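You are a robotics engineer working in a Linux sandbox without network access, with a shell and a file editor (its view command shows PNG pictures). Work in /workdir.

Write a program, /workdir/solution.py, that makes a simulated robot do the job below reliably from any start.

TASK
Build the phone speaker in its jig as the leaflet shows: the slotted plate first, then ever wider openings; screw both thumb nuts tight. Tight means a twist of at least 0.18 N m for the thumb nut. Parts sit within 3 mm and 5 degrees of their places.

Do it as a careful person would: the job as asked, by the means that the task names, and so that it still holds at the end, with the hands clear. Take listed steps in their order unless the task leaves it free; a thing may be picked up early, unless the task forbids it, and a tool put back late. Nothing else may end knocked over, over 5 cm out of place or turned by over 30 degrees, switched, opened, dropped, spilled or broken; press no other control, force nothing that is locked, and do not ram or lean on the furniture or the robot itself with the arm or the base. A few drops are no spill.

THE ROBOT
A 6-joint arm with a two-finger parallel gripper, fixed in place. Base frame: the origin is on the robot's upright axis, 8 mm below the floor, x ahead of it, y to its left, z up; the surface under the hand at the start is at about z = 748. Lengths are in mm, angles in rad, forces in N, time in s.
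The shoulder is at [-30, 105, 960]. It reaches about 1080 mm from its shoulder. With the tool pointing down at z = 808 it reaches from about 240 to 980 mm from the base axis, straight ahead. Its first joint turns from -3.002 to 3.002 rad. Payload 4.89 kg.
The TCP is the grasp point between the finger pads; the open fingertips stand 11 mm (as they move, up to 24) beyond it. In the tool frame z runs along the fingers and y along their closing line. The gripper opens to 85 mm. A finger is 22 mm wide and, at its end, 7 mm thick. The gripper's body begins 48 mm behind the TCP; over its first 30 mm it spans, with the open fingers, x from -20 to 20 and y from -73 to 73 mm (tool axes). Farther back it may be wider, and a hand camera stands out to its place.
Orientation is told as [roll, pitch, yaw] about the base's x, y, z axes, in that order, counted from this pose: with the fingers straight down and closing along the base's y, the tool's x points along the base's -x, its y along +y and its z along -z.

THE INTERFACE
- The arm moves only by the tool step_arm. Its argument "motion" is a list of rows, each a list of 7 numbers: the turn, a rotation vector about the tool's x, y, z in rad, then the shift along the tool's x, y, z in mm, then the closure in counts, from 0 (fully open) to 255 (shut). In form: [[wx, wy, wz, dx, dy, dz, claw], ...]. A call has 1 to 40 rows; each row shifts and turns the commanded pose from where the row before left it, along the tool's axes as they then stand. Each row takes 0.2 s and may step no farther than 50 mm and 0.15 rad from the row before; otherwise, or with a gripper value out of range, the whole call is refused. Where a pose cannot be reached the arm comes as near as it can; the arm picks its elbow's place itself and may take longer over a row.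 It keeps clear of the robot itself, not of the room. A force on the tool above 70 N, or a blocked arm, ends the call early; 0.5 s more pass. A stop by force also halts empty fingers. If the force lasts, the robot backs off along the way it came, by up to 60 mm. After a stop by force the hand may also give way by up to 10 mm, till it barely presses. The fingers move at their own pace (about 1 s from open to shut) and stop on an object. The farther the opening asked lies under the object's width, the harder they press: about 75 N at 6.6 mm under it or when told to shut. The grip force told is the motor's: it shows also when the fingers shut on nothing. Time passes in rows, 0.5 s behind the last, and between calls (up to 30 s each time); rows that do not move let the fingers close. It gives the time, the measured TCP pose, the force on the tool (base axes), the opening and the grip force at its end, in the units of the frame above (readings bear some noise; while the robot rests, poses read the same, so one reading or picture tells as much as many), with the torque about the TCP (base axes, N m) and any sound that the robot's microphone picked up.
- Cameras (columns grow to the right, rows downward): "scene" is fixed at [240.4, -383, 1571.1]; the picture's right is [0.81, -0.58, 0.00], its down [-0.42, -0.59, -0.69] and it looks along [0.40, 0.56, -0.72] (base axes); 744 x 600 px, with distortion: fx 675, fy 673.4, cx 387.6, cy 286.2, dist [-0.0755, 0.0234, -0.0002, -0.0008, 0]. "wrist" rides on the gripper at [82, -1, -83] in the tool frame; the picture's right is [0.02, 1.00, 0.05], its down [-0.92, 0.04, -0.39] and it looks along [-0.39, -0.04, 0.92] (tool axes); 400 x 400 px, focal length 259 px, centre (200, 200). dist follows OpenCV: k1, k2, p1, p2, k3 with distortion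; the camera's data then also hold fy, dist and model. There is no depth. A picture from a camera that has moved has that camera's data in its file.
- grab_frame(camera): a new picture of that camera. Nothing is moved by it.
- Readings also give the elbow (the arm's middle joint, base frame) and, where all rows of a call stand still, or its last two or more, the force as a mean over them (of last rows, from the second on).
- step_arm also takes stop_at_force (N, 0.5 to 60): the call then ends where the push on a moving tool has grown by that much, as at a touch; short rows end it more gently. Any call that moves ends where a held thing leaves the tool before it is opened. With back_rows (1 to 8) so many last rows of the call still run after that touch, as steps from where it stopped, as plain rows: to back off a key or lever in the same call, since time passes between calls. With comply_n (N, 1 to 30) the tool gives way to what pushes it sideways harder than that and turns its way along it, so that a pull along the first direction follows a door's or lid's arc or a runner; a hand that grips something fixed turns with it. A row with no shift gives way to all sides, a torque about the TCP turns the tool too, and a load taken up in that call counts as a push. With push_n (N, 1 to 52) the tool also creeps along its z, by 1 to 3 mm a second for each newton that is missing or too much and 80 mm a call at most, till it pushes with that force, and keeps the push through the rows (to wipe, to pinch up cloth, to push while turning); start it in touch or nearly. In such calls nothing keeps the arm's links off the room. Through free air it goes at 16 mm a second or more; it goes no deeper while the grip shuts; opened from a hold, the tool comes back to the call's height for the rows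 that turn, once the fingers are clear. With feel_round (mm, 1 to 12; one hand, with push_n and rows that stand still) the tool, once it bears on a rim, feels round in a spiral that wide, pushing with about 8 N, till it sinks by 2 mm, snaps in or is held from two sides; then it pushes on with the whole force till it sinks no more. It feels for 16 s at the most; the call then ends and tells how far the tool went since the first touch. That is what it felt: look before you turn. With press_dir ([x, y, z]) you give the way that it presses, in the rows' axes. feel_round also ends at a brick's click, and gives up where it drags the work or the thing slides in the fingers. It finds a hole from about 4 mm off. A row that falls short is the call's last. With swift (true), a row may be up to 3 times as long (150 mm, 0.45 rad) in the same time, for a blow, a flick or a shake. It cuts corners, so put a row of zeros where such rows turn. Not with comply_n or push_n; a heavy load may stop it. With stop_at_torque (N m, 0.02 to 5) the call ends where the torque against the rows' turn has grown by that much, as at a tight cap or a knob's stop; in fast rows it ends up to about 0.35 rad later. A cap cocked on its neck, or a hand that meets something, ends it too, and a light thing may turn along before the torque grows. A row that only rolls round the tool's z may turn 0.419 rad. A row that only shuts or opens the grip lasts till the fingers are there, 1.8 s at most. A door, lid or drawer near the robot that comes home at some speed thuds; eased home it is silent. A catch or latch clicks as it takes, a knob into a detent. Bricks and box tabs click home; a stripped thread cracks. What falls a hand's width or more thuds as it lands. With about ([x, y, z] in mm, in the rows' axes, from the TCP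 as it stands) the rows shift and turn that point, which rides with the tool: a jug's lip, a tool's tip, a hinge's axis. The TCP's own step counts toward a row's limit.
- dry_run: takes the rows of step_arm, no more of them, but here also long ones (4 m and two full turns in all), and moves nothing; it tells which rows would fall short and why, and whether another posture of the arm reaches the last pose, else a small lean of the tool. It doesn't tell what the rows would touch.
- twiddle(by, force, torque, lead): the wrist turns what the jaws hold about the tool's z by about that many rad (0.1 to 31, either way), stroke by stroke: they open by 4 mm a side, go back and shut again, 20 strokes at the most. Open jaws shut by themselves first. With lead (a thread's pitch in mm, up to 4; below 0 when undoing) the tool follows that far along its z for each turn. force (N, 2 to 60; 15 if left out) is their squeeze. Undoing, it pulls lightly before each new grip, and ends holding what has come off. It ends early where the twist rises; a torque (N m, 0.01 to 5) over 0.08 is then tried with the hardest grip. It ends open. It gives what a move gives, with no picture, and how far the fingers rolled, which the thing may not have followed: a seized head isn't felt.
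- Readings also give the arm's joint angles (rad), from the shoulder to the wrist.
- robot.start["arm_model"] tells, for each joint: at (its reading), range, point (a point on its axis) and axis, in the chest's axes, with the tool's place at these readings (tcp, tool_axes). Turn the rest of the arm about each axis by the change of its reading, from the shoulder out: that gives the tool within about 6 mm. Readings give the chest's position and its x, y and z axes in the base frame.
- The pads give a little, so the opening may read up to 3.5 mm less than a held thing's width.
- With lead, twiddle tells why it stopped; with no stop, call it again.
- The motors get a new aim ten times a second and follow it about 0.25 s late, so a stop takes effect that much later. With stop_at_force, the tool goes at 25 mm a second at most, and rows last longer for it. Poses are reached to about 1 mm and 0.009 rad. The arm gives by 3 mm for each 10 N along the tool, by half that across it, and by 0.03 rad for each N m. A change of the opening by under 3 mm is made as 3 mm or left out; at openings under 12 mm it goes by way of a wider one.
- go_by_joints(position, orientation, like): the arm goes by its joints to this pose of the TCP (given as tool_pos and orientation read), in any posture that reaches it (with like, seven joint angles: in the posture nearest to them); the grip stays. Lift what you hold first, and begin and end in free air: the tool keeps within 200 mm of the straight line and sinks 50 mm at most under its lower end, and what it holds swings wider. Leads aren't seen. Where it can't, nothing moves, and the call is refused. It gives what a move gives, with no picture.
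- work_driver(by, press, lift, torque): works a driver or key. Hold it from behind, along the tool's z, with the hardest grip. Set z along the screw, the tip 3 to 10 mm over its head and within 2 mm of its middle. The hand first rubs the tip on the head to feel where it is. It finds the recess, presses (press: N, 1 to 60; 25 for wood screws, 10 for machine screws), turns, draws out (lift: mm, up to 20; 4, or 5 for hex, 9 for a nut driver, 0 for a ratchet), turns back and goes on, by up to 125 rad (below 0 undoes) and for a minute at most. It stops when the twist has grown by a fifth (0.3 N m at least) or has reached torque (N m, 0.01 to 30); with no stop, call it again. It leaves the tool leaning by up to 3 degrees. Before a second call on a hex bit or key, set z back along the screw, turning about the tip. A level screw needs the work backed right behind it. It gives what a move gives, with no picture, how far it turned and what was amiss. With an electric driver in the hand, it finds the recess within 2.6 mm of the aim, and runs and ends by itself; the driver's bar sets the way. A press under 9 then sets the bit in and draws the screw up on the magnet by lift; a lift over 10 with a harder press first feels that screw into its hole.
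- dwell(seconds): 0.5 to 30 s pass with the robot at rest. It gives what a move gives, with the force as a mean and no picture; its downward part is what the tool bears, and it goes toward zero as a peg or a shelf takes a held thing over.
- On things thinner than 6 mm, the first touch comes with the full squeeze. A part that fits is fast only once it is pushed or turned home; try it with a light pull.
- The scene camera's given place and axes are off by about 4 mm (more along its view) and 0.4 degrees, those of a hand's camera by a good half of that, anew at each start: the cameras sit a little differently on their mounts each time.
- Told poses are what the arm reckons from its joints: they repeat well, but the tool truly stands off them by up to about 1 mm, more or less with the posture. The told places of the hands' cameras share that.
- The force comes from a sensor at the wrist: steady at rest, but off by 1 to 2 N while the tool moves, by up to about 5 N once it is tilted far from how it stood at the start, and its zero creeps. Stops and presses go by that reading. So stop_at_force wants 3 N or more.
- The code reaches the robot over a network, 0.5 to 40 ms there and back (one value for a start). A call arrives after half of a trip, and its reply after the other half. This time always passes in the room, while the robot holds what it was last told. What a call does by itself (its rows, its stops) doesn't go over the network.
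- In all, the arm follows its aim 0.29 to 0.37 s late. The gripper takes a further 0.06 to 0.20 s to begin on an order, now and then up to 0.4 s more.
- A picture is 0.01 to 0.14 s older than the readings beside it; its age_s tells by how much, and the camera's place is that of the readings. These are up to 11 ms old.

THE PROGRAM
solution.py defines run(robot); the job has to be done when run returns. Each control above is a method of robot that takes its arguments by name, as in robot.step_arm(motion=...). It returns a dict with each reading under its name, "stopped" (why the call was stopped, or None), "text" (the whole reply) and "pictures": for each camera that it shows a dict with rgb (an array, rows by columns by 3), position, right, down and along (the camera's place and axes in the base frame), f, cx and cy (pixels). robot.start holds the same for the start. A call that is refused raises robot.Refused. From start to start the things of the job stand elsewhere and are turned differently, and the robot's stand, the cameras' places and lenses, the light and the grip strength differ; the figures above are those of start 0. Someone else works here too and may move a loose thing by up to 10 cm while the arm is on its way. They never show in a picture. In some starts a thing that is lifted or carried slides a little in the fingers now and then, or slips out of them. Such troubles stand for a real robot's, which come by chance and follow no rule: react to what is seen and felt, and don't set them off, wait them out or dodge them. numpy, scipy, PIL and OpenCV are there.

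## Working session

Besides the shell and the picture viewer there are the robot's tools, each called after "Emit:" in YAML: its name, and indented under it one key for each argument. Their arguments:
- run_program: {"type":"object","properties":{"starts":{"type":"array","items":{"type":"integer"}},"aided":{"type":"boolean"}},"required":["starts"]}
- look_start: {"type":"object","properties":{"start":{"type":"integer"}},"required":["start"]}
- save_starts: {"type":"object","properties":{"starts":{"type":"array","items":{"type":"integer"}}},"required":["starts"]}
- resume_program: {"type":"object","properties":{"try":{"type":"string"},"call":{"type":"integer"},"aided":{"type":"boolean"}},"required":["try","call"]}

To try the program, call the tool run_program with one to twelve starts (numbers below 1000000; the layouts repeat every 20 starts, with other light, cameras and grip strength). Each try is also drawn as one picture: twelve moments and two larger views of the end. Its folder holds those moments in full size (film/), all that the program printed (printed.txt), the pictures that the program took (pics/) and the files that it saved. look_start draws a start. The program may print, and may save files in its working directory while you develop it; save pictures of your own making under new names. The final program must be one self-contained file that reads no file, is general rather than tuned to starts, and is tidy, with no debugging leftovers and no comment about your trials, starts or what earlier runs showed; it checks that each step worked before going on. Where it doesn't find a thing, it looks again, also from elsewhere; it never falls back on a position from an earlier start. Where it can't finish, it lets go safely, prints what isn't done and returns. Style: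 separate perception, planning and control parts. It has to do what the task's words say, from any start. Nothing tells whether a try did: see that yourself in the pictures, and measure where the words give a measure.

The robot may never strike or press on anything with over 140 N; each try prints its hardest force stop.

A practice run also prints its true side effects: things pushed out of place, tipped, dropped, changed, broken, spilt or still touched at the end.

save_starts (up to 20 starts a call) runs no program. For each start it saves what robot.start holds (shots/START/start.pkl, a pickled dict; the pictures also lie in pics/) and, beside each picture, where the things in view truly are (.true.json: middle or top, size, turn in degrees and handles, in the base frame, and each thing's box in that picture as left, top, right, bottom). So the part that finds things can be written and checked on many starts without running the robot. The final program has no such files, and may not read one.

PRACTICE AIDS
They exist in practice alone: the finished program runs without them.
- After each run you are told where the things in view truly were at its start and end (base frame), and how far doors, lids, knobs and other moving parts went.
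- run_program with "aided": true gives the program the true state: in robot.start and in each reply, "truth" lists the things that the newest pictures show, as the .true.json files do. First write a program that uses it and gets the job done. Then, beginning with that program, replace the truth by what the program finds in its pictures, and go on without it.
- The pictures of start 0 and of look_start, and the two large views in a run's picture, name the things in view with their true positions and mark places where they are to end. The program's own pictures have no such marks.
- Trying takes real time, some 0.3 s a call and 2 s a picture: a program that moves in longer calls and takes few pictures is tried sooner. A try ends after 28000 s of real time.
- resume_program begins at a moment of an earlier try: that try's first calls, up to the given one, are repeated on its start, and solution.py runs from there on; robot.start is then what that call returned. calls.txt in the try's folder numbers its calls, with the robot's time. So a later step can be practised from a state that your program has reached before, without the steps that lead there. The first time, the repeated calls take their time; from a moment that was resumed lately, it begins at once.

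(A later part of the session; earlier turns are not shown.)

```bash
cd /workdir && wc -l src/*.py && cat src/a_head.py src/b_models.py src/d_plan.py src/e_arm.py
```

```text
   88 src/a_head.py
  165 src/b_models.py
  484 src/c_percept.py
  340 src/d_plan.py
  140 src/e_arm.py
  413 src/f_task.py
 1630 total
"""Builds the phone speaker in its jig: slotted plate, seven horn plates, two thumb nuts.

Lengths are in mm, angles in rad and forces in N. The file has four parts:
models (the kit and the gripper), perception, planning and control.
"""
from contextlib import suppress
from dataclasses import dataclass, field, replace
from functools import lru_cache, partial
from itertools import combinations, product

import cv2
import numpy as np
from scipy import fft, ndimage, optimize, special
from scipy.spatial.transform import Rotation

# ======================================================================================
# Models
# ======================================================================================

UP = np.array([0.0, 0.0, 1.0])
FINGERS_DOWN = np.diag([-1.0, 1.0, -1.0])


def rotation(vector):
    return Rotation.from_rotvec(np.asarray(vector, float)).as_matrix()


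def rotation_vector(matrix):
    return Rotation.from_matrix(matrix).as_rotvec()


def unit(vectors):
    return vectors / np.maximum(np.linalg.norm(vectors, axis=-1, keepdims=True), 1e-9)


def wrap(angle, period=2 * np.pi):
    return (angle + period / 2) % period - period / 2


def distance(a, b):
    return np.linalg.norm(a.p - b.p)


@dataclass(frozen=True)
class Pose:
    """A frame: its axes as the columns of R and its origin p."""
    R: np.ndarray = field(default_factory=lambda: np.eye(3))
    p: np.ndarray = field(default_factory=lambda: np.zeros(3))

    @staticmethod
    def level(p, yaw):
        return Pose(rotation(yaw * UP), np.array(p, float))

    def __matmul__(self, other):
        return Pose(self.R @ other.R, self.R @ other.p + self.p)

    def inverse(self):
        return Pose(self.R.T, -self.R.T @ self.p)

    def apply(self, points):
        return np.asarray(points, float) @ self.R.T + self.p

    def local(self, points):
        return (np.asarray(points, float) - self.p) @ self.R

    def shifted(self, x=0.0, y=0.0, z=0.0):
        """Moved along its own axes."""
        return Pose(self.R, self.apply([x, y, z]))

    def raised(self, height):
        return Pose(self.R, self.p + height * UP)

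    def at_height(self, z):
        return self.raised(z - self.p[2])

    def turned(self, angle):
        """Turned about its own z."""
        return Pose(self.R @ rotation(angle * UP), self.p)

    @property
    def yaw(self):
        return float(np.arctan2(self.R[1, 0], self.R[0, 0]))

    @property
    def tilt(self):
        return float(np.arccos(min(1.0, abs(self.R[2, 2]))))


# The kit's drawing. Each kit is larger or smaller by one factor, which is measured.
PLATE_LENGTH, PLATE_WIDTH, CORNER_RADIUS = 160.0, 55.9, 6.4
STUD_OFFSET, STUD_HEIGHT, STUD_RADIUS, STUD_END_RADIUS, HOLE_RADIUS = 66.9, 82.3, 3.0, 2.05, 3.25
NUT_RADIUS, NUT_HEIGHT, NUT_BORE_RADIUS, KNOB_HEIGHT, COLLAR_RADIUS, THREAD_PITCH = 12.7, 14.0, 3.3, 10.5, 8.0, 1.0
NOTCH = [(40.9, 28.0), (40.9, 0.0), (17.7, 0.0), (17.7, -11.9)]
BOARD_END, BOARD_FRONT, BOARD_REAR, BOARD_THICKNESS, RISER_HEIGHT = 365.0, -55.0, 235.0, 20.0, 7.1
USUAL_SCALE = 0.965
SIDES = (1, -1)


def polygon_edge(corners, spacing=2.5):
    """Rows of (x, y, nx, ny) along a line that has the material on its left."""
    rows = []
    for start, end in zip(np.array(corners[:-1], float), np.array(corners[1:], float)):
        length = np.linalg.norm(end - start)
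        along = (end - start) / length
        for way in np.linspace(1.5, length - 1.5, max(2, round(length / spacing))):
            rows.append([*(start + way * along), along[1], -along[0]])
    return np.array(rows)


def arc_edge(centre, radius, angles):
    normals = np.stack([np.cos(angles), np.sin(angles)], axis=1)
    return np.hstack([np.array(centre) + radius * normals, normals])


def circle_edge(centre, radius, count):
    return arc_edge(centre, radius, np.arange(count) * 2 * np.pi / count)


def rounded_edge(length, width, radius):
    a, b = length / 2, width / 2
    half = np.vstack([
        polygon_edge([(a, radius - b), (a, b - radius)]),
        arc_edge((a - radius, b - radius), radius, np.radians([25, 65])),
        polygon_edge([(a - radius, b), (radius - a, b)]),
        arc_edge((radius - a, b - radius), radius, np.radians([115, 155]))])
    return np.vstack([half, -half])


def hollow(edge):
    return edge * [1, 1, -1, -1]


class Shape:
    """A part as it is seen from above, with the middle of its top at the origin.

    `face` has points that show its colour, `blocks` covers its material with rectangles (x0, y0, x1, y1),
    `walls` tells how far the walls go down from the outer and the inner edge, and `down` is the direction
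    in the part that has to point down when it is put on.
    """
    OUTER, INNER, HOLES = range(3)

    def __init__(self, name, thickness, face, blocks, outer, inner=(), holes=(), walls=None, outer_level=0.0, down=-UP):
        edges = [np.reshape(edge, (-1, 4)) for edge in (outer, inner, holes)]
        rows = np.vstack(edges)
        self.name, self.thickness, self.down = name, thickness, np.array(down)
        self.face = np.pad(np.array(face, float), ((0, 0), (0, 1)))
        self.blocks = [((x0, y0, -thickness), (x1, y1, 0.0)) for x0, y0, x1, y1 in blocks]
        self.section = np.repeat(np.arange(3), [len(edge) for edge in edges])
        self.points = np.column_stack([rows[:, :2], outer_level * (self.section == self.OUTER)])
        self.normals = np.pad(rows[:, 2:], ((0, 0), (0, 1)))
        self.walls = np.choose(self.section, [*(walls or (thickness, thickness)), 0.0])


def plate_shapes():
    """The speaker's back, a plate whose opening is not known yet, and the plates in the leaflet's order."""
    a, b = PLATE_LENGTH / 2, PLATE_WIDTH / 2
    outer = rounded_edge(PLATE_LENGTH, PLATE_WIDTH, CORNER_RADIUS)
    holes = hollow(np.vstack([circle_edge((x, 0), HOLE_RADIUS, 12) for x in (-STUD_OFFSET, STUD_OFFSET)]))
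    face = list(product((-74, -67, -60, 60, 67, 74), (-20, -15, -10, 10, 15, 20)))
    yield Shape("speaker back", 12.0, face, [(-a, -b, a, b)], outer)
    yield Shape("plate", 9.0, face, [(-a, -b, a, b)], outer, holes=holes)

    (wide, _), _, (narrow, step), (_, bottom) = NOTCH
    blocks = [(-a, -b, a, bottom), (-a, -b, -narrow, step), (narrow, -b, a, step), (-a, -b, -wide, b), (wide, -b, a, b)]
    notch = polygon_edge(NOTCH + [(-x, y) for x, y in reversed(NOTCH)])
    cut_away = (abs(outer[:, 0]) < wide + 1) & (outer[:, 1] > 0)
    yield Shape("slotted plate", 12.0, face, blocks, outer[~cut_away], notch, holes)

    for rank in range(7):
        x, y = 15.5 + 6.465 * rank, 7.35 + 2.11 * rank
        blocks = [(-a, -b, a, -y), (-a, y, a, b), (-a, -b, -x, b), (x, -b, a, b)]
        yield Shape(f"horn plate {rank + 1}", 9.0, face, blocks, outer, hollow(rounded_edge(2 * x, 2 * y, 3.0)), holes)


def nut_shapes():
    """The thumb nut, a knob with a collar: collar down, collar up, collar toward +x, and tilted with either face up."""
    r, half = NUT_RADIUS, KNOB_HEIGHT / 2
    knob, collar = circle_edge((0, 0), r, 40), circle_edge((0, 0), COLLAR_RADIUS, 24)
    bore = hollow(circle_edge((0, 0), NUT_BORE_RADIUS, 20))
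    face, blocks = collar[::2, :2], [(-0.7 * r, -0.7 * r, 0.7 * r, 0.7 * r)]
    step = NUT_HEIGHT - KNOB_HEIGHT
    return [Shape("thumb nut", NUT_HEIGHT, face, blocks, knob, holes=bore, walls=(KNOB_HEIGHT, 0)),
            Shape("upturned thumb nut", NUT_HEIGHT, 0.7 * face, blocks, knob, collar, bore,
                  walls=(KNOB_HEIGHT, step), outer_level=-step, down=UP),
            Shape("thumb nut on its side", 2 * r, 0.5 * face, [(-half, -r, half + step, r)],
                  rounded_edge(KNOB_HEIGHT, 2 * r, 1.0), down=(1, 0, 0)),
            Shape("tilted thumb nut", NUT_HEIGHT, face, blocks, knob)]


BACK, BLANK, *PLATES = plate_shapes()
SLOTTED = PLATES[0]
NUT, UPTURNED, ON_SIDE, TILTED = NUTS = nut_shapes()


@dataclass(frozen=True)
class Part:
    """A shape at a pose (that of its top face); support is the share of its edges that were seen there."""
    shape: Shape
    pose: Pose
    scale: float
    support: float = 0.0

    def place(self, points):
        return self.pose.apply(self.scale * np.asarray(points, float))

    @property
    def thickness(self):
        return self.scale * self.shape.thickness

    @property
    def middle(self):
        return self.pose.apply(-self.thickness / 2 * UP)


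# The arm, with a little of its reach and of its last joint's range kept in reserve.
SHOULDER = np.array([60.0, 0.0, 960.0])
ARM_OFFSET, ARM_REACH, WRIST_LINK, TOOL_LENGTH, WRIST_LIMIT = 135.0, 795.0, 100.0, 242.0, 2.85

# The gripper, in the tool frame.
FULL_OPENING, FINGER_WIDTH, FINGER_THICKNESS = 85.0, 22.0, 7.0
CAMERA_PLACE = np.array([80.0, 0.0, -83.0])


def fingertip_reach(opening):
    """How far the fingertips stand beyond the TCP: they swing forward on their links as they close."""
    return np.sqrt(57.0 ** 2 - (opening / 2 - 5.0) ** 2) - 32.0


def gripper_blocks(opening):
    """Corner points of convex blocks that enclose the fingers, their links and the gripper's body."""
    inner, tip = opening / 2, fingertip_reach(opening)
    finger = [(x, y, z) for x in (-12, 12)
              for y, z in ((inner, tip + 1), (inner + 9, tip + 1), (inner, tip - 42), (inner + 20, tip - 42))]
    links = [(x, y, z) for x in (-18, 18) for y, z in ((inner + 2, tip - 38), (inner + 28, tip - 38), (8, -66), (75, -66))]
    body = [(x, y, z) for x in (-20, 20) for y in (-45, 45) for z in (-51, -66)]
    return [np.array(block) * [1, side, 1] for block in (finger, links) for side in (-1, 1)] + [np.array(body)]


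@lru_cache
def gripper_points(opening):
    """Points spread over the fingers, their links, the gripper's body, the wrist and its camera."""
    inner, tip = opening / 2, fingertip_reach(opening)
    heights = np.arange(0.0, 100.0, 5.0)
    outer = inner + np.interp(heights, [0, 10, 38, 60], [FINGER_THICKNESS, FINGER_THICKNESS + 1, 17, 31])
    half_widths = np.interp(heights, [38, 60], [FINGER_WIDTH / 2, 20])
    hand = [(x, side * y, tip - height) for height, edge, half_width in zip(heights, outer, half_widths)
            for x in np.linspace(-half_width, half_width, 5)
            for y in np.linspace(inner if height < 70 else 0, edge, 3) for side in (-1, 1)]
    wrist = [(x, y, z) for x, y, _, _ in circle_edge((0, 0), 45.0, 12) for z in (-100, -190, -280)]
    camera = CAMERA_PLACE + list(product(range(-20, 21, 10), range(-20, 21, 10), (11, -17)))
    return np.array([*hand, *wrist, *camera])


# ======================================================================================
# Planning
# ======================================================================================

LEAN_RANGE = (-0.5, 0.95)
BARRED = 1000.0


def tool_pose(position, yaw, lean=0.0):
    """The tool pointing down; a lean above zero turns the wrist camera toward the vertical."""
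    return Pose(rotation(yaw * UP) @ FINGERS_DOWN @ rotation([0, lean, 0]), np.array(position, float))


class Posture:
    """How the arm stands at a tool pose: its first and last joints, and its forearm's end from the shoulder."""

    def __init__(self, tool):
        wrist = tool.apply(-TOOL_LENGTH * UP) - SHOULDER
        self.heading = np.arctan2(wrist[1], wrist[0]) - np.arcsin(min(1.0, ARM_OFFSET / np.hypot(*wrist[:2])))
        self.forward, across, _ = rotation(self.heading * UP).T
        link = unit(np.cross(across, tool.R[:, 2]))
        self.turn = np.arctan2(link @ tool.R[:, 1], link @ tool.R[:, 0])
        self.out, self.up = [self.forward, UP] @ (wrist + WRIST_LINK * link)


def within_reach(tool):
    """The pose, drawn toward the robot if the arm would have to stretch fully for it."""
    posture = Posture(tool)
    excess = posture.out - np.sqrt(max(0.0, ARM_REACH ** 2 - posture.up ** 2))
    return Pose(tool.R, tool.p - max(0.0, excess) * posture.forward)


def strain(tool):
    """How awkward a tool pose is for the arm; a joint's range, its reach or a forearm too near the table bar it."""
    posture = Posture(tool)
    barred = (abs(posture.turn) > WRIST_LIMIT or np.hypot(posture.out, posture.up) > ARM_REACH
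              or SHOULDER[2] + posture.up < tool.p[2] + 100.0)
    return 0.3 * abs(posture.turn - 0.7) + BARRED * barred


def interpolate(start, end, step):
    """Poses along the straight line to `end`, turning the way that keeps the last joint within its range."""
    before, after = Posture(start), Posture(end)
    sweep = after.turn - before.turn + wrap(after.heading - before.heading)
    lean = rotation_vector(start.R.T @ rotation(-sweep * UP) @ end.R)
    count = int(np.ceil(max(1, np.linalg.norm(end.p - start.p) / step, (abs(sweep) + np.linalg.norm(lean)) / 0.13)))
    return [Pose(rotation(share * sweep * UP) @ start.R @ rotation(share * lean), start.p + share * (end.p - start.p))
            for share in np.arange(1, count + 1) / count]


def viewpoint(mount, target, stand_off, yaw, lean=0.15):
    """The tool pose from which the wrist camera has the target in the middle of its unobstructed field."""
    camera = tool_pose(np.zeros(3), yaw, lean) @ mount
    return within_reach(tool_pose(target - camera.apply(stand_off * unit(np.array([0.0, -0.25, 1.0]))), yaw, lean))


def overhead(mount, target, height, yaw):
    """The upright tool pose that puts the wrist camera straight above the target."""
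    return tool_pose(target + height * UP, yaw).shifted(*-mount.p)


def tool_yaw(pose):
    return wrap(pose.yaw + np.pi)


def cheapest(options, extra_cost):
    """Of (cost, option) pairs, the option that costs least with its extra cost; None if all are barred."""
    best, least = None, BARRED
    for cost, option in sorted(options, key=lambda pair: pair[0]):
        if cost < least and (total := cost + extra_cost(option)) < least:
            best, least = option, total
    return best


class Solid:
    """Blocks, each given by its low and its high corner, in a frame."""

    def __init__(self, pose, blocks, scale):
        self.pose = pose
        self.low, self.high = scale * np.array(blocks, float).swapaxes(0, 1)

    @staticmethod
    def of(part):
        return Solid(part.pose, part.shape.blocks, part.scale)

    def distance(self, points):
        beyond = abs(self.pose.local(points)[:, None] - (self.low + self.high) / 2) - (self.high - self.low) / 2
        return float((np.linalg.norm(np.maximum(beyond, 0), axis=-1) + np.minimum(beyond.max(axis=-1), 0)).min())


def clearance(solids, points):
    return min(solid.distance(points) for solid in solids)


@dataclass
class Bench:
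    """What is known of the work. The jig's frame lies on the speaker's back, with y pointing away from the robot.

    `loose` has the parts that lie about, `stack` the shapes on the studs, `screwed` the sides whose stud has a nut,
    and `tight` those where that nut is tight.
    """
    jig: Pose
< truncated lines 364-421 >
...er sightings of loose parts."""
        for part in filter(self.may_be_loose, parts):
            self.forget(part)
            self.loose.append(part)

    def forget(self, part):
        self.loose = [old for old in self.loose if not same_thing(old, part)]

    def places_to_search(self, near):
        spots = [(0, 60), (-240, 60), (240, 60), (240, -120), (0, -120), (-240, -120), (-450, 60), (450, 60)]
        places = [near, *sorted((self.place([x, y, 0]) for x, y in spots), key=lambda at: np.linalg.norm(at - near))]
        return [np.array([*place[:2], self.board_height]) for place in places]

    def ground(self):
        """The board and the table, set a little low, since the fingers may feel for them."""
        top = -BACK.thickness - 3.5
        table = top - BOARD_THICKNESS
        return Solid(self.jig, [((-BOARD_END, BOARD_FRONT, -200), (BOARD_END, BOARD_REAR, top)),
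                                ((-2000, -2000, -200), (2000, 2000, table))], self.scale)

    def speaker(self):
        """The back between the jig's fences, its studs and all that is on them."""
        x, y, foot = PLATE_LENGTH / 2 + 9, PLATE_WIDTH / 2 + 9, -BACK.thickness
        blocks = [*BACK.blocks, ((-x, -y, foot), (x, y, foot + RISER_HEIGHT))]
        for side in (-1, 1):
            radius, top = (NUT_RADIUS, STUD_HEIGHT + NUT_HEIGHT) if side in self.screwed else (4, STUD_HEIGHT)
            blocks.append(((side * STUD_OFFSET - radius, -radius, 0), (side * STUD_OFFSET + radius, radius, top)))
        return [Solid(self.jig, blocks, self.scale), *(Solid.of(self.seat(shape)) for shape in self.stack)]

    def obstacles(self):
        """The loose parts, the speaker and the leaflet, which leans back behind the board."""
        foot = Pose(self.jig.R @ rotation([-0.45, 0, 0]), self.place([0, BOARD_REAR + 3, -BACK.thickness - BOARD_THICKNESS]))
        return [*map(Solid.of, self.loose), *self.speaker(), Solid(foot, [((-280, 0, 0), (280, 150, 320))], self.scale)]


def same_thing(a, b):
    if a.shape in NUTS and b.shape in NUTS:
        return np.linalg.norm((a.pose.p - b.pose.p)[:2]) < 20
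    return a.shape is b.shape


@dataclass(frozen=True)
class Grasp:
    """A pinch: `pose` has the tool's axes and lies midway between the fingers, level with the part's top.

    The part measures `span` between the fingers as it lies, and `width` if they turn it square.
    """
    pose: Pose
    width: float
    span: float
    opening: float
    depth: float

    def tool(self, depth, opening):
        """The tool pose that puts the fingertips this far below the part's top."""
        return self.pose.shifted(z=depth - fingertip_reach(opening))

    @property
    def hover(self):
        return self.tool(-30.0, self.opening)

    @property
    def sweep(self):
        """Lines along the fingertips, side by side over the ground that they pass as they close."""
        across = np.linspace(self.span / 2 + 3, self.opening / 2 + FINGER_THICKNESS + 1, 7)
        return self.pose.apply([[(x, y, self.depth) for x in range(-13, 14, 2)] for y in (*-across[::-1], *across)])

    def likeness(self, other):
        """1 if both put the fingers in the same places, and less the more they differ."""
        return max(np.exp(-abs(self.sweep - sweep).max() / 10) for sweep in (other.sweep, other.sweep[::-1, ::-1]))


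def pinches(shape):
    """Where a part can be pinched, as (one finger's place, the other's place, cost)."""
    a, b = PLATE_LENGTH / 2, PLATE_WIDTH / 2
    if shape is ON_SIDE:
        return [((0, -NUT_RADIUS), (0, NUT_RADIUS), 0), ((0, NUT_RADIUS), (0, -NUT_RADIUS), 8)]
    if shape in NUTS:
        return [(-rim, rim, 0) for rim in circle_edge((0, 0), NUT_RADIUS, 24)[:, :2]]
    if shape is SLOTTED:
        (end, _), _, (_, step), (_, bottom) = NOTCH
        found = [((0, -b), (0, bottom), 0), *(((x, -b), (x, step), 3) for x in (-25, 25))]
        found += [((side * end, b / 2), (side * a, b / 2), 10) for side in (-1, 1)]
        shifts = []
    else:
        end, rail, _ = shape.points[shape.section == Shape.INNER].max(axis=0)
        shifts = range(-30, 31, 10)
        found = [((x, side * rail), (x, side * b), 3 + abs(x) / 15) for x in shifts if abs(x) + 15 < end for side in (-1, 1)]
        found += [((side * end, 0), (side * a, 0), 10) for side in (-1, 1) if rail > 13]
    found += [((x, -b), (x, b), abs(x) / 15) for x in shifts] + [((x, -b), (x, b), 8) for x in (-55, 55)]
    return found + [(second, first, cost) for first, second, cost in found]


def slants(square, shape):
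    """Turns of the tool, in its own axes, away from square with the part, each with its cost.

    A nut that has to be tipped over is taken leaning back. For a leaning plate the tool may stay more upright.
    """
    if shape in (UPTURNED, ON_SIDE):
        return [(np.array([0.0, share * LEAN_RANGE[0], 0.0]), 5.0 * (1 - share)) for share in (1, 0, -1)]
    axis = unit(np.cross(UP, -square.R[2]))
    return [(angle * axis, angle * (abs(axis) @ [12, 3, 0]) + 25 * max(0.0, square.tilt - angle - 0.45))
            for angle in np.linspace(0, square.tilt, 1 + round(square.tilt / 0.2))]


def grasp_options(part):
    """Grasps with their costs."""
    thickness = part.thickness
    if part.shape in NUTS:
        depths = [(thickness - 3.0, 0.0), (thickness - 5.5, 1.5), (thickness - 8.0, 4.0)]
    else:
        depths = [(thickness + 3.0, 0.0), (thickness - 1.5, 2.0), (5.5, 4.0), (3.8, 7.0)]
    for first, second, place_cost in pinches(part.shape):
        (x, y), middle = np.subtract(second, first), np.add(first, second) / 2
        square = Pose(part.pose.R @ FINGERS_DOWN, part.place([*middle, -part.shape.thickness / 2])).turned(np.arctan2(x, y))
        width = part.scale * np.hypot(x, y)
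        for slant, slant_cost in slants(square, part.shape):
            cos, sin = np.cos(slant[0]), abs(np.sin(slant[0]))
            pose = (square @ Pose(rotation(slant))).shifted(z=(width * sin - thickness * cos) / 2)
            span = width * cos + thickness * sin
            cost = place_cost + slant_cost + strain(pose.shifted(z=-40))
            for gap, (depth, depth_cost) in product((6.0, 3.0, 2.0), depths):
                yield cost + depth_cost, Grasp(pose, width, span, span + 2 * gap, depth)


def choose_grasp(part, bench, failures, view=None):
    """The grasp with room for the hand that is unlike those that failed; a view shows what else is in the way."""
    others = bench.obstacles()
    solids = [*others, bench.ground(), Solid.of(part)]

    def risk(grasp):
        hand = gripper_points(round(grasp.opening))
        room = clearance(solids, grasp.tool(grasp.depth, grasp.opening).apply(hand))
        between = grasp.pose.apply(list(product((-11, 0, 11), np.linspace(-0.5, 0.5, 12) * grasp.opening, [grasp.depth])))
        sight = np.linspace(grasp.pose.apply([10, 0, -5]), grasp.hover.apply(CAMERA_PLACE), 30)
        return (0.4 * max(0.0, 5.0 - room) ** 2
                + 20.0 * (clearance(others, between) < 0) + 6.0 * (clearance(others, sight) < 0)
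                + BARRED * (clearance(solids, grasp.hover.apply(hand)) < 2.0)
                + (3.0 * max(0.0, grasp.depth - part.thickness + 3.5) * clutter(view, grasp.sweep) if view else 0.0)
                + 8.0 * sum(grasp.likeness(failure) for failure in failures))

    return cheapest(grasp_options(part), risk)


def is_square(held):
    """Whether a part is held so that it can be put on: a nut along the tool's axis, a plate across its width."""
    if held.shape in NUTS:
        return held.shape is NUT and held.pose.tilt < 0.11
    return abs(held.pose.R[1, 1]) > np.cos(0.13) and held.pose.tilt < 0.35


def choose_rest(held, opening, bench, near, view=None):
    """The tool pose that sets the held part on a free place of the board, as nearly the right way up as it can."""
    down = held.pose.R @ held.shape.down
    lean = np.clip(np.arctan2(-down[0], down[2]), *LEAN_RANGE)
    outline, hand = held.place(held.shape.points[::4]), gripper_points(round(opening))[::7]
    obstacles = bench.obstacles()
    options = []
    for x, y, turn in product(range(-280, 281, 20), range(0, 181, 20), np.radians(range(0, 360, 45))):
        tool = tool_pose(bench.place([x, y, 0]), bench.jig.yaw + turn, lean).shifted(*-held.pose.p)
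        options.append((strain(tool) + 0.01 * np.linalg.norm(tool.p - near), tool))

    def risk(tool):
        middle = tool.apply(held.pose.p)
        cost = max(0.0, 20.0 - clearance(obstacles, tool.apply([*outline, *hand])))
        if held.shape in NUTS:
            regrasp = tool_pose(middle + 15 * UP, tool_yaw(tool), LEAN_RANGE[0])
            cost += max(0.0, 30.0 - clearance(obstacles, regrasp.apply(hand)))
            ground = level_grid(np.array([*middle[:2], bench.board_height]), 28.0, 2.0)
            cost += 40.0 * (clutter(view, ground) if view.shows(view.project(ground)).all() else 1.0)
        return cost

    return cheapest(options, risk)


def aiming_offsets():
    """Sideways shifts to try, in this order, when a hole doesn't find its stud."""
    ring = [(1, 0), (-1, 0), (0, 1), (0, -1), (1, 1), (-1, -1), (1, -1), (-1, 1), (2, 0), (-2, 0)]
    return [1.3 * np.array([x, y, 0.0]) for x, y in [(0, 0), (0, 0), *ring]]


# ======================================================================================
# Control
# ======================================================================================

class StepFailed(Exception):
    """A step did not work; the hand is left in a state from which the step can be tried again."""


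class NutInHorn(Exception):
    """A nut has fallen into the horn, where the fingers cannot reach it."""


class Arm:
    """Moves the tool to poses in the base frame and keeps the newest readings."""

    def __init__(self, robot):
        self.robot = robot
        self.reading = robot.start
        self.aim = self.pose
        self.claw = self.counts(self.opening)
        self.correction = Pose()
        self.mount = self.pose.inverse() @ self.look().told

    @property
    def pose(self):
        turn = Rotation.from_euler("xyz", self.reading["orientation"]).as_matrix()
        return Pose(turn @ FINGERS_DOWN, np.array(self.reading["tool_pos"], float))

    @property
    def twist(self):
        return float(self.reading["torque"][2])

    @property
    def load(self):
        return -float(self.reading["force"][2])

    @property
    def room_to_roll(self):
        return WRIST_LIMIT - float(self.reading["joint angles"][-1])

    @property
    def opening(self):
        return float(self.reading["grip_width"])

    @property
    def holding(self):
        return self.reading["grip_force"] > 10 and self.opening > 2

    @staticmethod
    def counts(opening):
        return int(np.clip(round(255 * (1 - opening / FULL_OPENING)), 0, 255))

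    def look(self):
        picture = self.robot.grab_frame(camera="wrist")["pictures"]["wrist"]
        return View(picture, self.pose, self.opening, self.correction)

    def look_from_scene(self):
        return View(self.robot.grab_frame(camera="scene")["pictures"]["scene"])

    def move(self, *waypoints, step=35.0, **options):
        """Goes through the waypoints; returns False if the arm was stopped on the way."""
        poses = [self.aim]
        for waypoint in waypoints:
            poses += interpolate(poses[-1], waypoint, step)
        changes = [before.inverse() @ after for before, after in zip(poses, poses[1:])]
        rows = [[*rotation_vector(change.R).tolist(), *change.p.tolist(), self.claw] for change in changes]
        for first in range(0, len(rows), 40):
            self.reading = self.robot.step_arm(motion=rows[first:first + 40], **options)
            if self.reading["stopped"] or "out of reach" in self.reading["text"]:
                self.aim = self.pose
                return False
        self.aim = poses[-1]
        return True

    def go(self, *waypoints):
        """Like move, in free air. Rows are relative, so errors add up on the way; they are made up for at the end."""
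        if not self.move(*waypoints):
            return False
        error = self.aim.inverse() @ self.pose
        if np.linalg.norm(error.p) < 2.0 and np.linalg.norm(rotation_vector(error.R)) < 0.02:
            return True
        self.aim = self.pose
        return self.move(waypoints[-1])

    def settle(self, goal, tolerance=0.45):
        """Goes to a nearby pose and corrects the aim until the measured pose agrees with it."""
        self.move(goal)
        for _ in range(5):
            shift, turn = goal.p - self.pose.p, rotation_vector(goal.R @ self.pose.R.T)
            miss = goal.apply(20 * UP) - self.pose.apply(20 * UP)
            if np.linalg.norm(miss[:2]) + 40 * abs(turn[2]) < tolerance and abs(shift[2]) < 1.0:
                break
            self.move(nudged(self.aim, 0.6 * np.concatenate([miss[:2], shift[2:], turn])))

    def feel(self, goal, force, step=5.0):
        """Goes slowly toward a pose; returns True if the tool touched something first."""
        arrived = self.move(goal, step=step, stop_at_force=force)
        self.aim = Pose(goal.R, self.aim.p)
        return not arrived

    def surface_height(self, point, yaw, opening):
        """Feels with the fingertips for a surface within 10 mm of a point; returns its height, or None."""
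        self.claw = self.counts(opening)
        touch = tool_pose(point + fingertip_reach(opening) * UP, yaw)
        self.move(touch.raised(30), touch.raised(30))
        touched = self.feel(touch.raised(10), 4) or self.feel(touch.raised(-10), 4, step=1.0)
        height = self.pose.p[2] - fingertip_reach(self.opening)
        self.move(touch.raised(40))
        return height if touched else None

    def pull_lightly(self, lift):
        """Lifts the tool a little and lowers it again; returns by how much its load grew."""
        start, loads = self.aim, []
        for height in (lift, 0.0):
            self.move(start.raised(height), step=1.0)
            self.reading = self.robot.dwell(seconds=1.0)
            loads.append(self.load)
        return loads[0]

    def rise_to(self, height):
        self.move(self.aim.at_height(max(self.aim.p[2], height)))

    def let_go(self):
        """Lowers what the fingers hold until it rests, and opens them."""
        if self.holding:
            self.feel(self.aim.raised(-300), 5, step=4.0)
        self.set_opening(self.opening + 9.0)

    def set_opening(self, opening):
        self.claw = self.counts(opening)
        self.move(self.aim)

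    def roll(self, angle, step=0.35, **options):
        """Turns the tool clockwise about its own axis; returns False if it was stopped on the way."""
        count = int(np.ceil(abs(angle) / step))
        self.reading = self.robot.step_arm(motion=[[0, 0, angle / count, 0, 0, 0, self.claw]] * count, **options)
        self.aim = self.pose if self.reading["stopped"] else Pose(self.aim.turned(angle).R, self.pose.p)
        return not self.reading["stopped"]
```

```bash
cd /workdir && cat src/f_task.py
```

```text
def plates_around(view, centre, radius):
    return find_plates(view, level_poses(view, centre, radius, USUAL_SCALE), USUAL_SCALE)


def likely_places(arm):
    """Where to look for the jig: first where the scene camera shows plates, then all over the arm's front."""
    height = 770.0
    plates = plates_around(arm.look_from_scene(), [600.0, 0.0, height], 750.0)
    if plates:
        middle = np.mean([plate.pose.p[:2] for plate in plates], axis=0)
        for nearer in (60.0, 160.0):
            yield np.array([*middle - nearer * unit(middle), height])
    for heading in (0.0, 0.45, 0.9, -0.45, -0.9):
        yield np.array([620.0 * np.cos(heading), 620.0 * np.sin(heading), height])


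def find_jig(arm):
    """Returns a view from high above the board and the speaker's back as that view shows it."""
    for place in likely_places(arm):
        goal = viewpoint(arm.mount, place, 420.0, np.arctan2(place[1], place[0]))
        arm.go(arm.aim.at_height(goal.p[2]), goal)
        view = arm.look()
        plates = max((plates_around(view, place + rise * UP, 400.0) for rise in (0, -20, 20)), key=len)
        if plates:
            place[2] = np.median([plate.pose.p[2] for plate in plates]) - 4.0
            back = find_back(view, place, 330.0, USUAL_SCALE)
            if back:
                away = back.pose.R[:2, 1] @ back.pose.p[:2] > 0
                return view, back if away else replace(back, pose=back.pose.turned(np.pi))
    raise StepFailed("the jig was not found")


def survey(arm):
    """Finds the jig and the loose parts, calibrates the wrist camera on them and takes the height by touch."""
    overview, back = find_jig(arm)
    bench = Bench(back.pose, USUAL_SCALE, [])
    views = [overview]
    for x in (-225, 225, 0):
        arm.go(viewpoint(arm.mount, bench.place([x, 70, 0]), 320.0, bench.heading))
        views.append(arm.look())
    sightings = [(view, plate) for view in views for plate in plates_around(view, bench.place([0, 90, 4]), 400.0)]
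    factor = size_factor(sightings)
    bench.note(resized(view, plate, factor) for view, plate in sorted(sightings, key=lambda pair: pair[1].support))
    back = resized(overview, back, factor)
    for turn in (-np.pi / 2, np.pi / 2):
        arm.go(tool_pose(back.pose.p + 140 * UP, bench.heading + turn))
        views.append(arm.look())
    arm.correction, (*plates, back) = calibrate(views, [*bench.loose, back], Pose())
    bench = Bench(Pose.level(back.pose.p, back.pose.yaw), back.scale, [])

    height = arm.surface_height(bench.jig.p, bench.stacking_yaw, 25.0)
    if height is None:
        raise StepFailed("the fingers did not find the speaker's back")
    bench.jig = bench.jig.at_height(height)
    arm.rise_to(bench.travel_height)

    undersides = [plate.pose.p[2] - plate.thickness for plate in plates]
    error = bench.board_height + bench.scale * RISER_HEIGHT - np.percentile(undersides, 65)
    arm.correction = Pose(p=-error * arm.mount.R[2]) @ arm.correction
    bench.note(replace(plate, pose=plate.pose.raised(error)) for plate in plates)
    for view in views[1:3]:
        view.camera = view.told @ arm.correction
        bench.note(find_nuts([view], bench.place([0, 90, 0]), 420.0, bench.scale, bench.floors))
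    return bench


def require_square(held):
    if not is_square(held):
        raise StepFailed("the part does not sit square in the fingers")
    return held


class Builder:
    """Carries out the leaflet's steps and checks each of them."""
    ATTEMPTS = 12
    ENOUGH_TWIST, FULL_TWIST = 0.26, 0.45

    def __init__(self, arm, bench):
        self.arm, self.bench = arm, bench
        self.failed_grasps, self.false_sightings = [], []

    def travel(self, goal):
        """Goes to a pose; unless it is close by, by way of a height that clears the studs."""
        change = self.arm.aim.inverse() @ goal
        close_by = np.linalg.norm(change.p) < 8.0 and np.linalg.norm(rotation_vector(change.R)) < 0.1
        up, over = (within_reach(pose.at_height(max(pose.p[2], self.bench.travel_height))) for pose in (self.arm.aim, goal))
        if not (self.arm.go(goal) if close_by else self.arm.go(up, up, over, over, goal)):
            raise StepFailed(self.arm.reading["stopped"] or "a place is out of the arm's reach")

    def look_from(self, pose):
        self.travel(pose)
        return self.arm.look()

    def require_hold(self):
        if not self.arm.holding:
            raise StepFailed("the part left the fingers")

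    # ---- loose parts ----

    def search(self, shapes, near):
        """Returns the nearest loose part of one of these shapes, looking around for one if none is known."""
        bench = self.bench
        missing = PLATES[len(bench.stack):]

        def known(doubted=self.false_sightings):
            return [part for part in bench.loose
                    if part.shape in shapes and all(np.linalg.norm(part.pose.p - place) > 12 for place in doubted)]

        for place in bench.places_to_search(near):
            if known():
                break
            self.arm.claw = 0
            view = self.look_from(viewpoint(self.arm.mount, place, 340.0, bench.heading))
            if not missing:
                bench.note(find_nuts([view], place + 10 * UP, 330.0, bench.scale, bench.floors))
                continue
            poses = [pose for rise in (40, -10, 15) for pose in level_poses(view, place + rise * UP, 330.0, bench.scale)]
            bench.note(find_plates(view, poses, bench.scale, missing))
            if not known():
                bench.note(find_plates(view, leaning_poses(view, place, 260.0, bench.scale), bench.scale, shapes))
        found = known() or known(doubted=[])
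        if not found:
            raise StepFailed(f"the {shapes[0].name} was not found")
        return min(found, key=lambda part: np.linalg.norm(part.pose.p - near))

    def refit(self, views, part):
        """The loose part as these close views show it."""
        bench = self.bench
        if part.shape in NUTS:
            steep = [view for view in views if unit(view.camera.p - part.pose.p)[2] > 0.6]
            for nut in filter(bench.may_be_loose, find_nuts(steep, part.pose.p, 35.0, bench.scale, bench.floors)):
                return nut
        else:
            plate = refit_part(views, part)
            plate = max((replace(plate, shape=shape) for shape in PLATES), key=partial(edge_support, views))
            if edge_support(views[-1:], plate) > LIKELY:
                if plate.shape is part.shape:
                    return plate
                bench.note([plate])
        raise StepFailed(f"the {part.shape.name} is not where it was seen")

    def plan_grasp(self, part, view=None):
        grasp = choose_grasp(part, self.bench, self.failed_grasps, view)
        if grasp is None:
            raise StepFailed(f"there is no room for the hand at the {part.shape.name}")
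        self.arm.claw = self.arm.counts(grasp.opening)
        return grasp

    def approach(self, part):
        """Looks at a loose part from ever nearer; returns it as it was seen last, and a grasp for it."""
        bench = self.bench
        above = viewpoint(self.arm.mount, part.pose.p, 230.0, tool_yaw(self.plan_grasp(part).pose), lean=0.0)
        above = above.at_height(max(above.p[2], bench.travel_height))
        views = [self.look_from(above)]
        part = self.refit(views, part)
        if part.pose.tilt > 0.15 or part.shape in (UPTURNED, ON_SIDE, TILTED):
            aside = [within_reach(above.shifted(y=y)) for y in (-90, 90)]
            views.append(self.look_from(max(aside, key=lambda pose: 3 * distance(pose, above) + distance(pose, bench.jig))))
            part = self.refit(views, part)
        views.append(self.look_from(self.plan_grasp(part, views[0]).hover))
        part = self.refit(views, part)
        return part, self.plan_grasp(part, views[0])

    def pick(self, part):
        """Grips a loose part; returns it with its pose in the tool's frame."""
        arm, bench = self.arm, self.bench
        bench.forget(part)
        try:
            part, grasp = self.approach(part)
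        except StepFailed:
            self.false_sightings.append(part.pose.p)
            raise
        self.failed_grasps.append(grasp)
        self.travel(grasp.hover)
        depth = grasp.depth
        if arm.feel(grasp.tool(depth, grasp.opening), 5):
            depth = grasp.pose.local(arm.pose.p)[2] + fingertip_reach(grasp.opening) - 1.0
        if depth < 3.0:
            raise StepFailed("something is in the fingers' way")
        narrow, wide = sorted([grasp.width, grasp.span])
        arm.settle(grasp.tool(depth, grasp.span), 0.8)
        arm.set_opening(narrow - 7.0)
        if not arm.holding or not narrow - 4.0 < arm.opening < wide + 2.0:
            arm.set_opening(max(grasp.opening, arm.opening + 4.0))
            raise StepFailed(f"the fingers did not close on the {part.shape.name}")
        self.failed_grasps, self.false_sightings = [], []

        centring = Pose(p=np.array([0.0, -arm.pose.local(grasp.pose.p)[1], 0.0]))
        held = replace(part, pose=centring @ arm.pose.inverse() @ part.pose)
        hang = arm.pose.p[2] - part.place(part.shape.points)[:, 2].min()
        if hang > 25.0:
            arm.rise_to(bench.travel_height + hang - 15.0)
        return held

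    def put_down(self, held):
        """Sets the held part down on a free place, from which it can be picked up better."""
        arm, bench = self.arm, self.bench
        with suppress(StepFailed):
            self.require_hold()
            view = None
            if held.shape in NUTS:
                middle = bench.place([np.copysign(230, bench.jig.local(arm.pose.p)[0]), 70, 0])
                view = self.look_from(viewpoint(arm.mount, middle, 260.0, bench.heading))
            rest = choose_rest(held, arm.opening, bench, arm.pose.p, view)
            self.travel(rest.at_height(bench.travel_height + 20))
        arm.let_go()

    def bring(self, shapes, near, put_on):
        """One attempt to pick a part up and put it on. Returns about where the part is afterwards."""
        part = self.search(shapes, near)
        try:
            held = self.pick(part)
        except StepFailed:
            return part.pose.p
        try:
            put_on(require_square(held))
        except StepFailed:
            self.put_down(held)
        return self.arm.pose.p

    def measure_stud(self, side, yaw):
        """Looks straight down on a stud and, unless something hides it, moves the jig's frame to agree with it."""
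        bench = self.bench
        for distance in (130.0, 130.0, 160.0):
            tip = bench.stud_tip(side)
            found = find_stud(self.look_from(overhead(self.arm.mount, tip, distance, yaw)), tip, bench.scale)
            if found is not None:
                bench.jig = Pose(bench.jig.R, bench.jig.p + found - tip)
                if np.linalg.norm(found - tip) < 3.0:
                    return

    def look_at_held(self, held):
        """The held part as it now sits in the fingers."""
        self.require_hold()
        tool = self.arm.pose
        seen = refit_part([self.arm.look()], replace(held, pose=tool @ held.pose))
        if seen.support < LIKELY:
            raise StepFailed("the part cannot be made out in the fingers")
        return replace(seen, pose=tool.inverse() @ seen.pose)

    # ---- plates ----

    def lower_onto_studs(self, held):
        arm, bench = self.arm, self.bench
        if held.shape is not SLOTTED and held.pose.R[0, 0] < 0:
            held = replace(held, pose=held.pose.turned(np.pi))
        on_tips = bench.jig.at_height(bench.stud_tip(1)[2] + held.thickness)
        self.travel(on_tips.raised(25) @ held.pose.inverse())
        held = require_square(self.look_at_held(held))
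        for offset in aiming_offsets():
            arm.settle(on_tips.shifted(*offset).raised(2.5) @ held.pose.inverse())
            self.require_hold()
            arm.feel(arm.aim.raised(-11), 6, step=1.0)
            held = self.look_at_held(held)
            holes = (arm.pose @ held.pose).apply([[-STUD_OFFSET, 0, 0], [STUD_OFFSET, 0, 0]])
            if holes[:, 2].max() < on_tips.p[2] - 4.5:
                break
            arm.move(arm.aim.raised(on_tips.p[2] + 3 - holes[:, 2].min()))
        else:
            raise StepFailed("the holes did not find the studs")

        overhang = max(0.0, fingertip_reach(arm.opening) - held.pose.p[2] - held.thickness)
        bottom = arm.pose.p[2] + bench.seat(held.shape).pose.p[2] - (arm.pose @ held.pose).p[2] + overhang + 1.0
        for _ in range(3):
            if not arm.feel(arm.aim.at_height(bottom), 12) or not arm.holding:
                break
        arm.set_opening(arm.opening + 7.0)

    def is_seated(self, shape):
        """Checks by eye that the plate lies on the stack, and presses it down if it hangs on the studs."""
        arm, bench = self.arm, self.bench
        for _ in range(3):
            seat = bench.seat(shape)
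            arm.rise_to(bench.stud_tip(1)[2] + 45)
            arm.claw = 0
            view = self.look_from(overhead(arm.mount, bench.stud_tip(1), 130.0, bench.stacking_yaw))
            plate = fit_part([view], seat, (3.0, 2.0, 1.0, 0.8))
            offset = seat.pose.inverse() @ plate.pose
            if plate.support > LIKELY and np.linalg.norm(offset.p) < 4.0 and abs(offset.R[2, 0]) < 0.035:
                bench.jig = Pose.level(bench.jig.p, plate.pose.yaw)
                return True
            rises = np.arange(6.0, bench.stud_tip(1)[2] - seat.pose.p[2] + 6.0, 6.0)
            plate = max([plate, *(fit_part([view], replace(seat, pose=seat.pose.raised(rise))) for rise in rises)],
                        key=lambda part: part.support)
            offset = seat.pose.inverse() @ plate.pose
            if plate.support < SURE or np.linalg.norm(offset.p[:2]) > 4.0 or offset.p[2] < 0:
                return False
            arm.claw = arm.counts(bench.scale * PLATE_WIDTH - 2 * FINGER_THICKNESS)
            self.travel(tool_pose(plate.pose.p + 35 * UP, bench.stacking_yaw))
            arm.feel(arm.aim.at_height(seat.pose.p[2] + 20), 15)
        return False

    def add_plate(self, shape):
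        near = self.bench.jig.p
        for _ in range(self.ATTEMPTS):
            self.measure_stud(1, self.bench.stacking_yaw)
            near = self.bring([shape], near, self.lower_onto_studs)
            if self.is_seated(shape):
                self.bench.stack.append(shape)
                return
        raise StepFailed(f"the {shape.name} could not be put on")

    # ---- nuts ----

    def start_thread(self, held, side):
        """Sets the nut on its stud and gives it a first turn; it has caught if it then stands deeper than on the stud's end."""
        arm, bench = self.arm, self.bench
        on_end = tool_pose(bench.stud_tip(side) + held.thickness * UP, bench.stroke_yaw(side)).shifted(*-held.pose.p)

        def touch(pose, height):
            arm.settle(pose.raised(height), 0.6)
            self.require_hold()
            touched = arm.feel(arm.aim.raised(-height - 6.5), 4, step=0.6)
            self.require_hold()
            if not touched:
                raise StepFailed("the nut missed the stud")

        self.travel(on_end.raised(15))
        require_square(self.look_at_held(held))
        touch(on_end.shifted(y=4.5), 9.0)
        on_end = on_end.at_height(arm.pose.p[2])
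        for offset in aiming_offsets():
            arm.move(arm.aim.at_height(on_end.p[2] + 2.5))
            touch(on_end.shifted(*offset), 2.5)
            arm.roll(arm.room_to_roll, step=0.2, push_n=4, stop_at_torque=0.15)
            self.require_hold()
            if arm.pose.p[2] < on_end.p[2] - 1.1:
                arm.set_opening(arm.opening + 10.0)
                return
            arm.move(on_end.shifted(*offset))
        raise StepFailed("the nut did not find its stud")

    def nut_is_on(self, side):
        """Checks by eye for a nut on this stud, and moves the jig's frame to agree with it."""
        bench, tip = self.bench, self.bench.stud_tip(side)
        view = self.look_from(overhead(self.arm.mount, tip, 140.0, bench.stroke_yaw(side)))
        nut = fit_part([view], Part(NUT, Pose(p=tip + 10 * UP), bench.scale), (4.0, 2.0, 1.0, 0.8), LEVEL)
        shift = (nut.pose.p - tip) * [1, 1, 0]
        if nut.support < SURE or np.linalg.norm(shift) > 4.0 or not brass_spots(view, nut.pose.p, 12.0):
            return False
        bench.jig = Pose(bench.jig.R, bench.jig.p + shift)
        return True

    def tighten(self, side):
        """Runs the nut down stroke by stroke, then turns on in small steps until it is tight.

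        It is tight at the full twist, or if the pads have slipped round it for half a turn after enough twist.
        """
        arm, bench = self.arm, self.bench
        width, step = 2 * NUT_RADIUS * bench.scale, 0.03
        top = bench.stud_tip(side) + bench.scale * (NUT_HEIGHT - 2.6) * UP
        seated = bench.seat(NUT).pose.p[2]
        most, slipped = 0.0, 0.0
        for _ in range(12):
            grip = tool_pose(top + (fingertip_reach(width) - 10.0 * bench.scale) * UP, bench.stroke_yaw(side))
            arm.claw = arm.counts(width + 10.0)
            if np.linalg.norm(arm.aim.p - grip.p) > 10:
                self.travel(grip.raised(18))
                arm.feel(grip, 5)
            arm.settle(grip, 0.9)
            idle, room = arm.twist, arm.room_to_roll
            arm.set_opening(width - 11.0)
            self.require_hold()
            arm.roll(room, push_n=4, stop_at_torque=0.12)
            while arm.holding and arm.room_to_roll > step and most < self.FULL_TWIST and slipped < np.pi:
                arm.roll(step)
                most = max(most, arm.twist - idle)
                slipped += step * (most > self.ENOUGH_TWIST)
            top[2] = max(seated, top[2] - bench.scale * THREAD_PITCH * (room - arm.room_to_roll) / (2 * np.pi))
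            arm.set_opening(width + 10.0)
            if most >= self.FULL_TWIST or slipped >= np.pi:
                return
        raise StepFailed("the nut turns without getting tight")

    def nut_is_down(self, side):
        """Checks by touch that the nut bears on the stack."""
        top = np.array([*self.bench.stud_tip(side)[:2], self.bench.seat(NUT).pose.p[2]])
        self.arm.rise_to(top[2] + 55)
        height = self.arm.surface_height(top, tool_yaw(self.arm.aim), 14.0)
        return height is not None and abs(height - top[2]) < 2.5

    def add_nut(self, side):
        near = self.bench.place([side * BOARD_END, 0, 0])
        for _ in range(self.ATTEMPTS):
            if not self.nut_is_on(side):
                self.measure_stud(side, self.bench.stroke_yaw(side))
                near = self.bring(NUTS, near, partial(self.start_thread, side=side))
                continue
            with suppress(StepFailed):
                self.tighten(side)
                if self.nut_is_down(side):
                    self.bench.screwed.append(side)
                    return
        raise StepFailed("the nut could not be screwed down")


def run(robot):
    arm = Arm(robot)
    to_do = [shape.name for shape in PLATES] + ["first thumb nut", "second thumb nut"]
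    try:
        builder = Builder(arm, survey(arm))
        for shape in PLATES:
            builder.add_plate(shape)
            to_do.pop(0)
        for side in (1, -1):
            builder.add_nut(side)
            to_do.pop(0)
        print("The speaker is built and both thumb nuts are tight.")
    except (StepFailed, robot.Refused) as problem:
        print(f"Not done: {', '.join(to_do)} ({problem}).")
    finally:
        arm.let_go()
        arm.move(within_reach(arm.aim.raised(150)))
```

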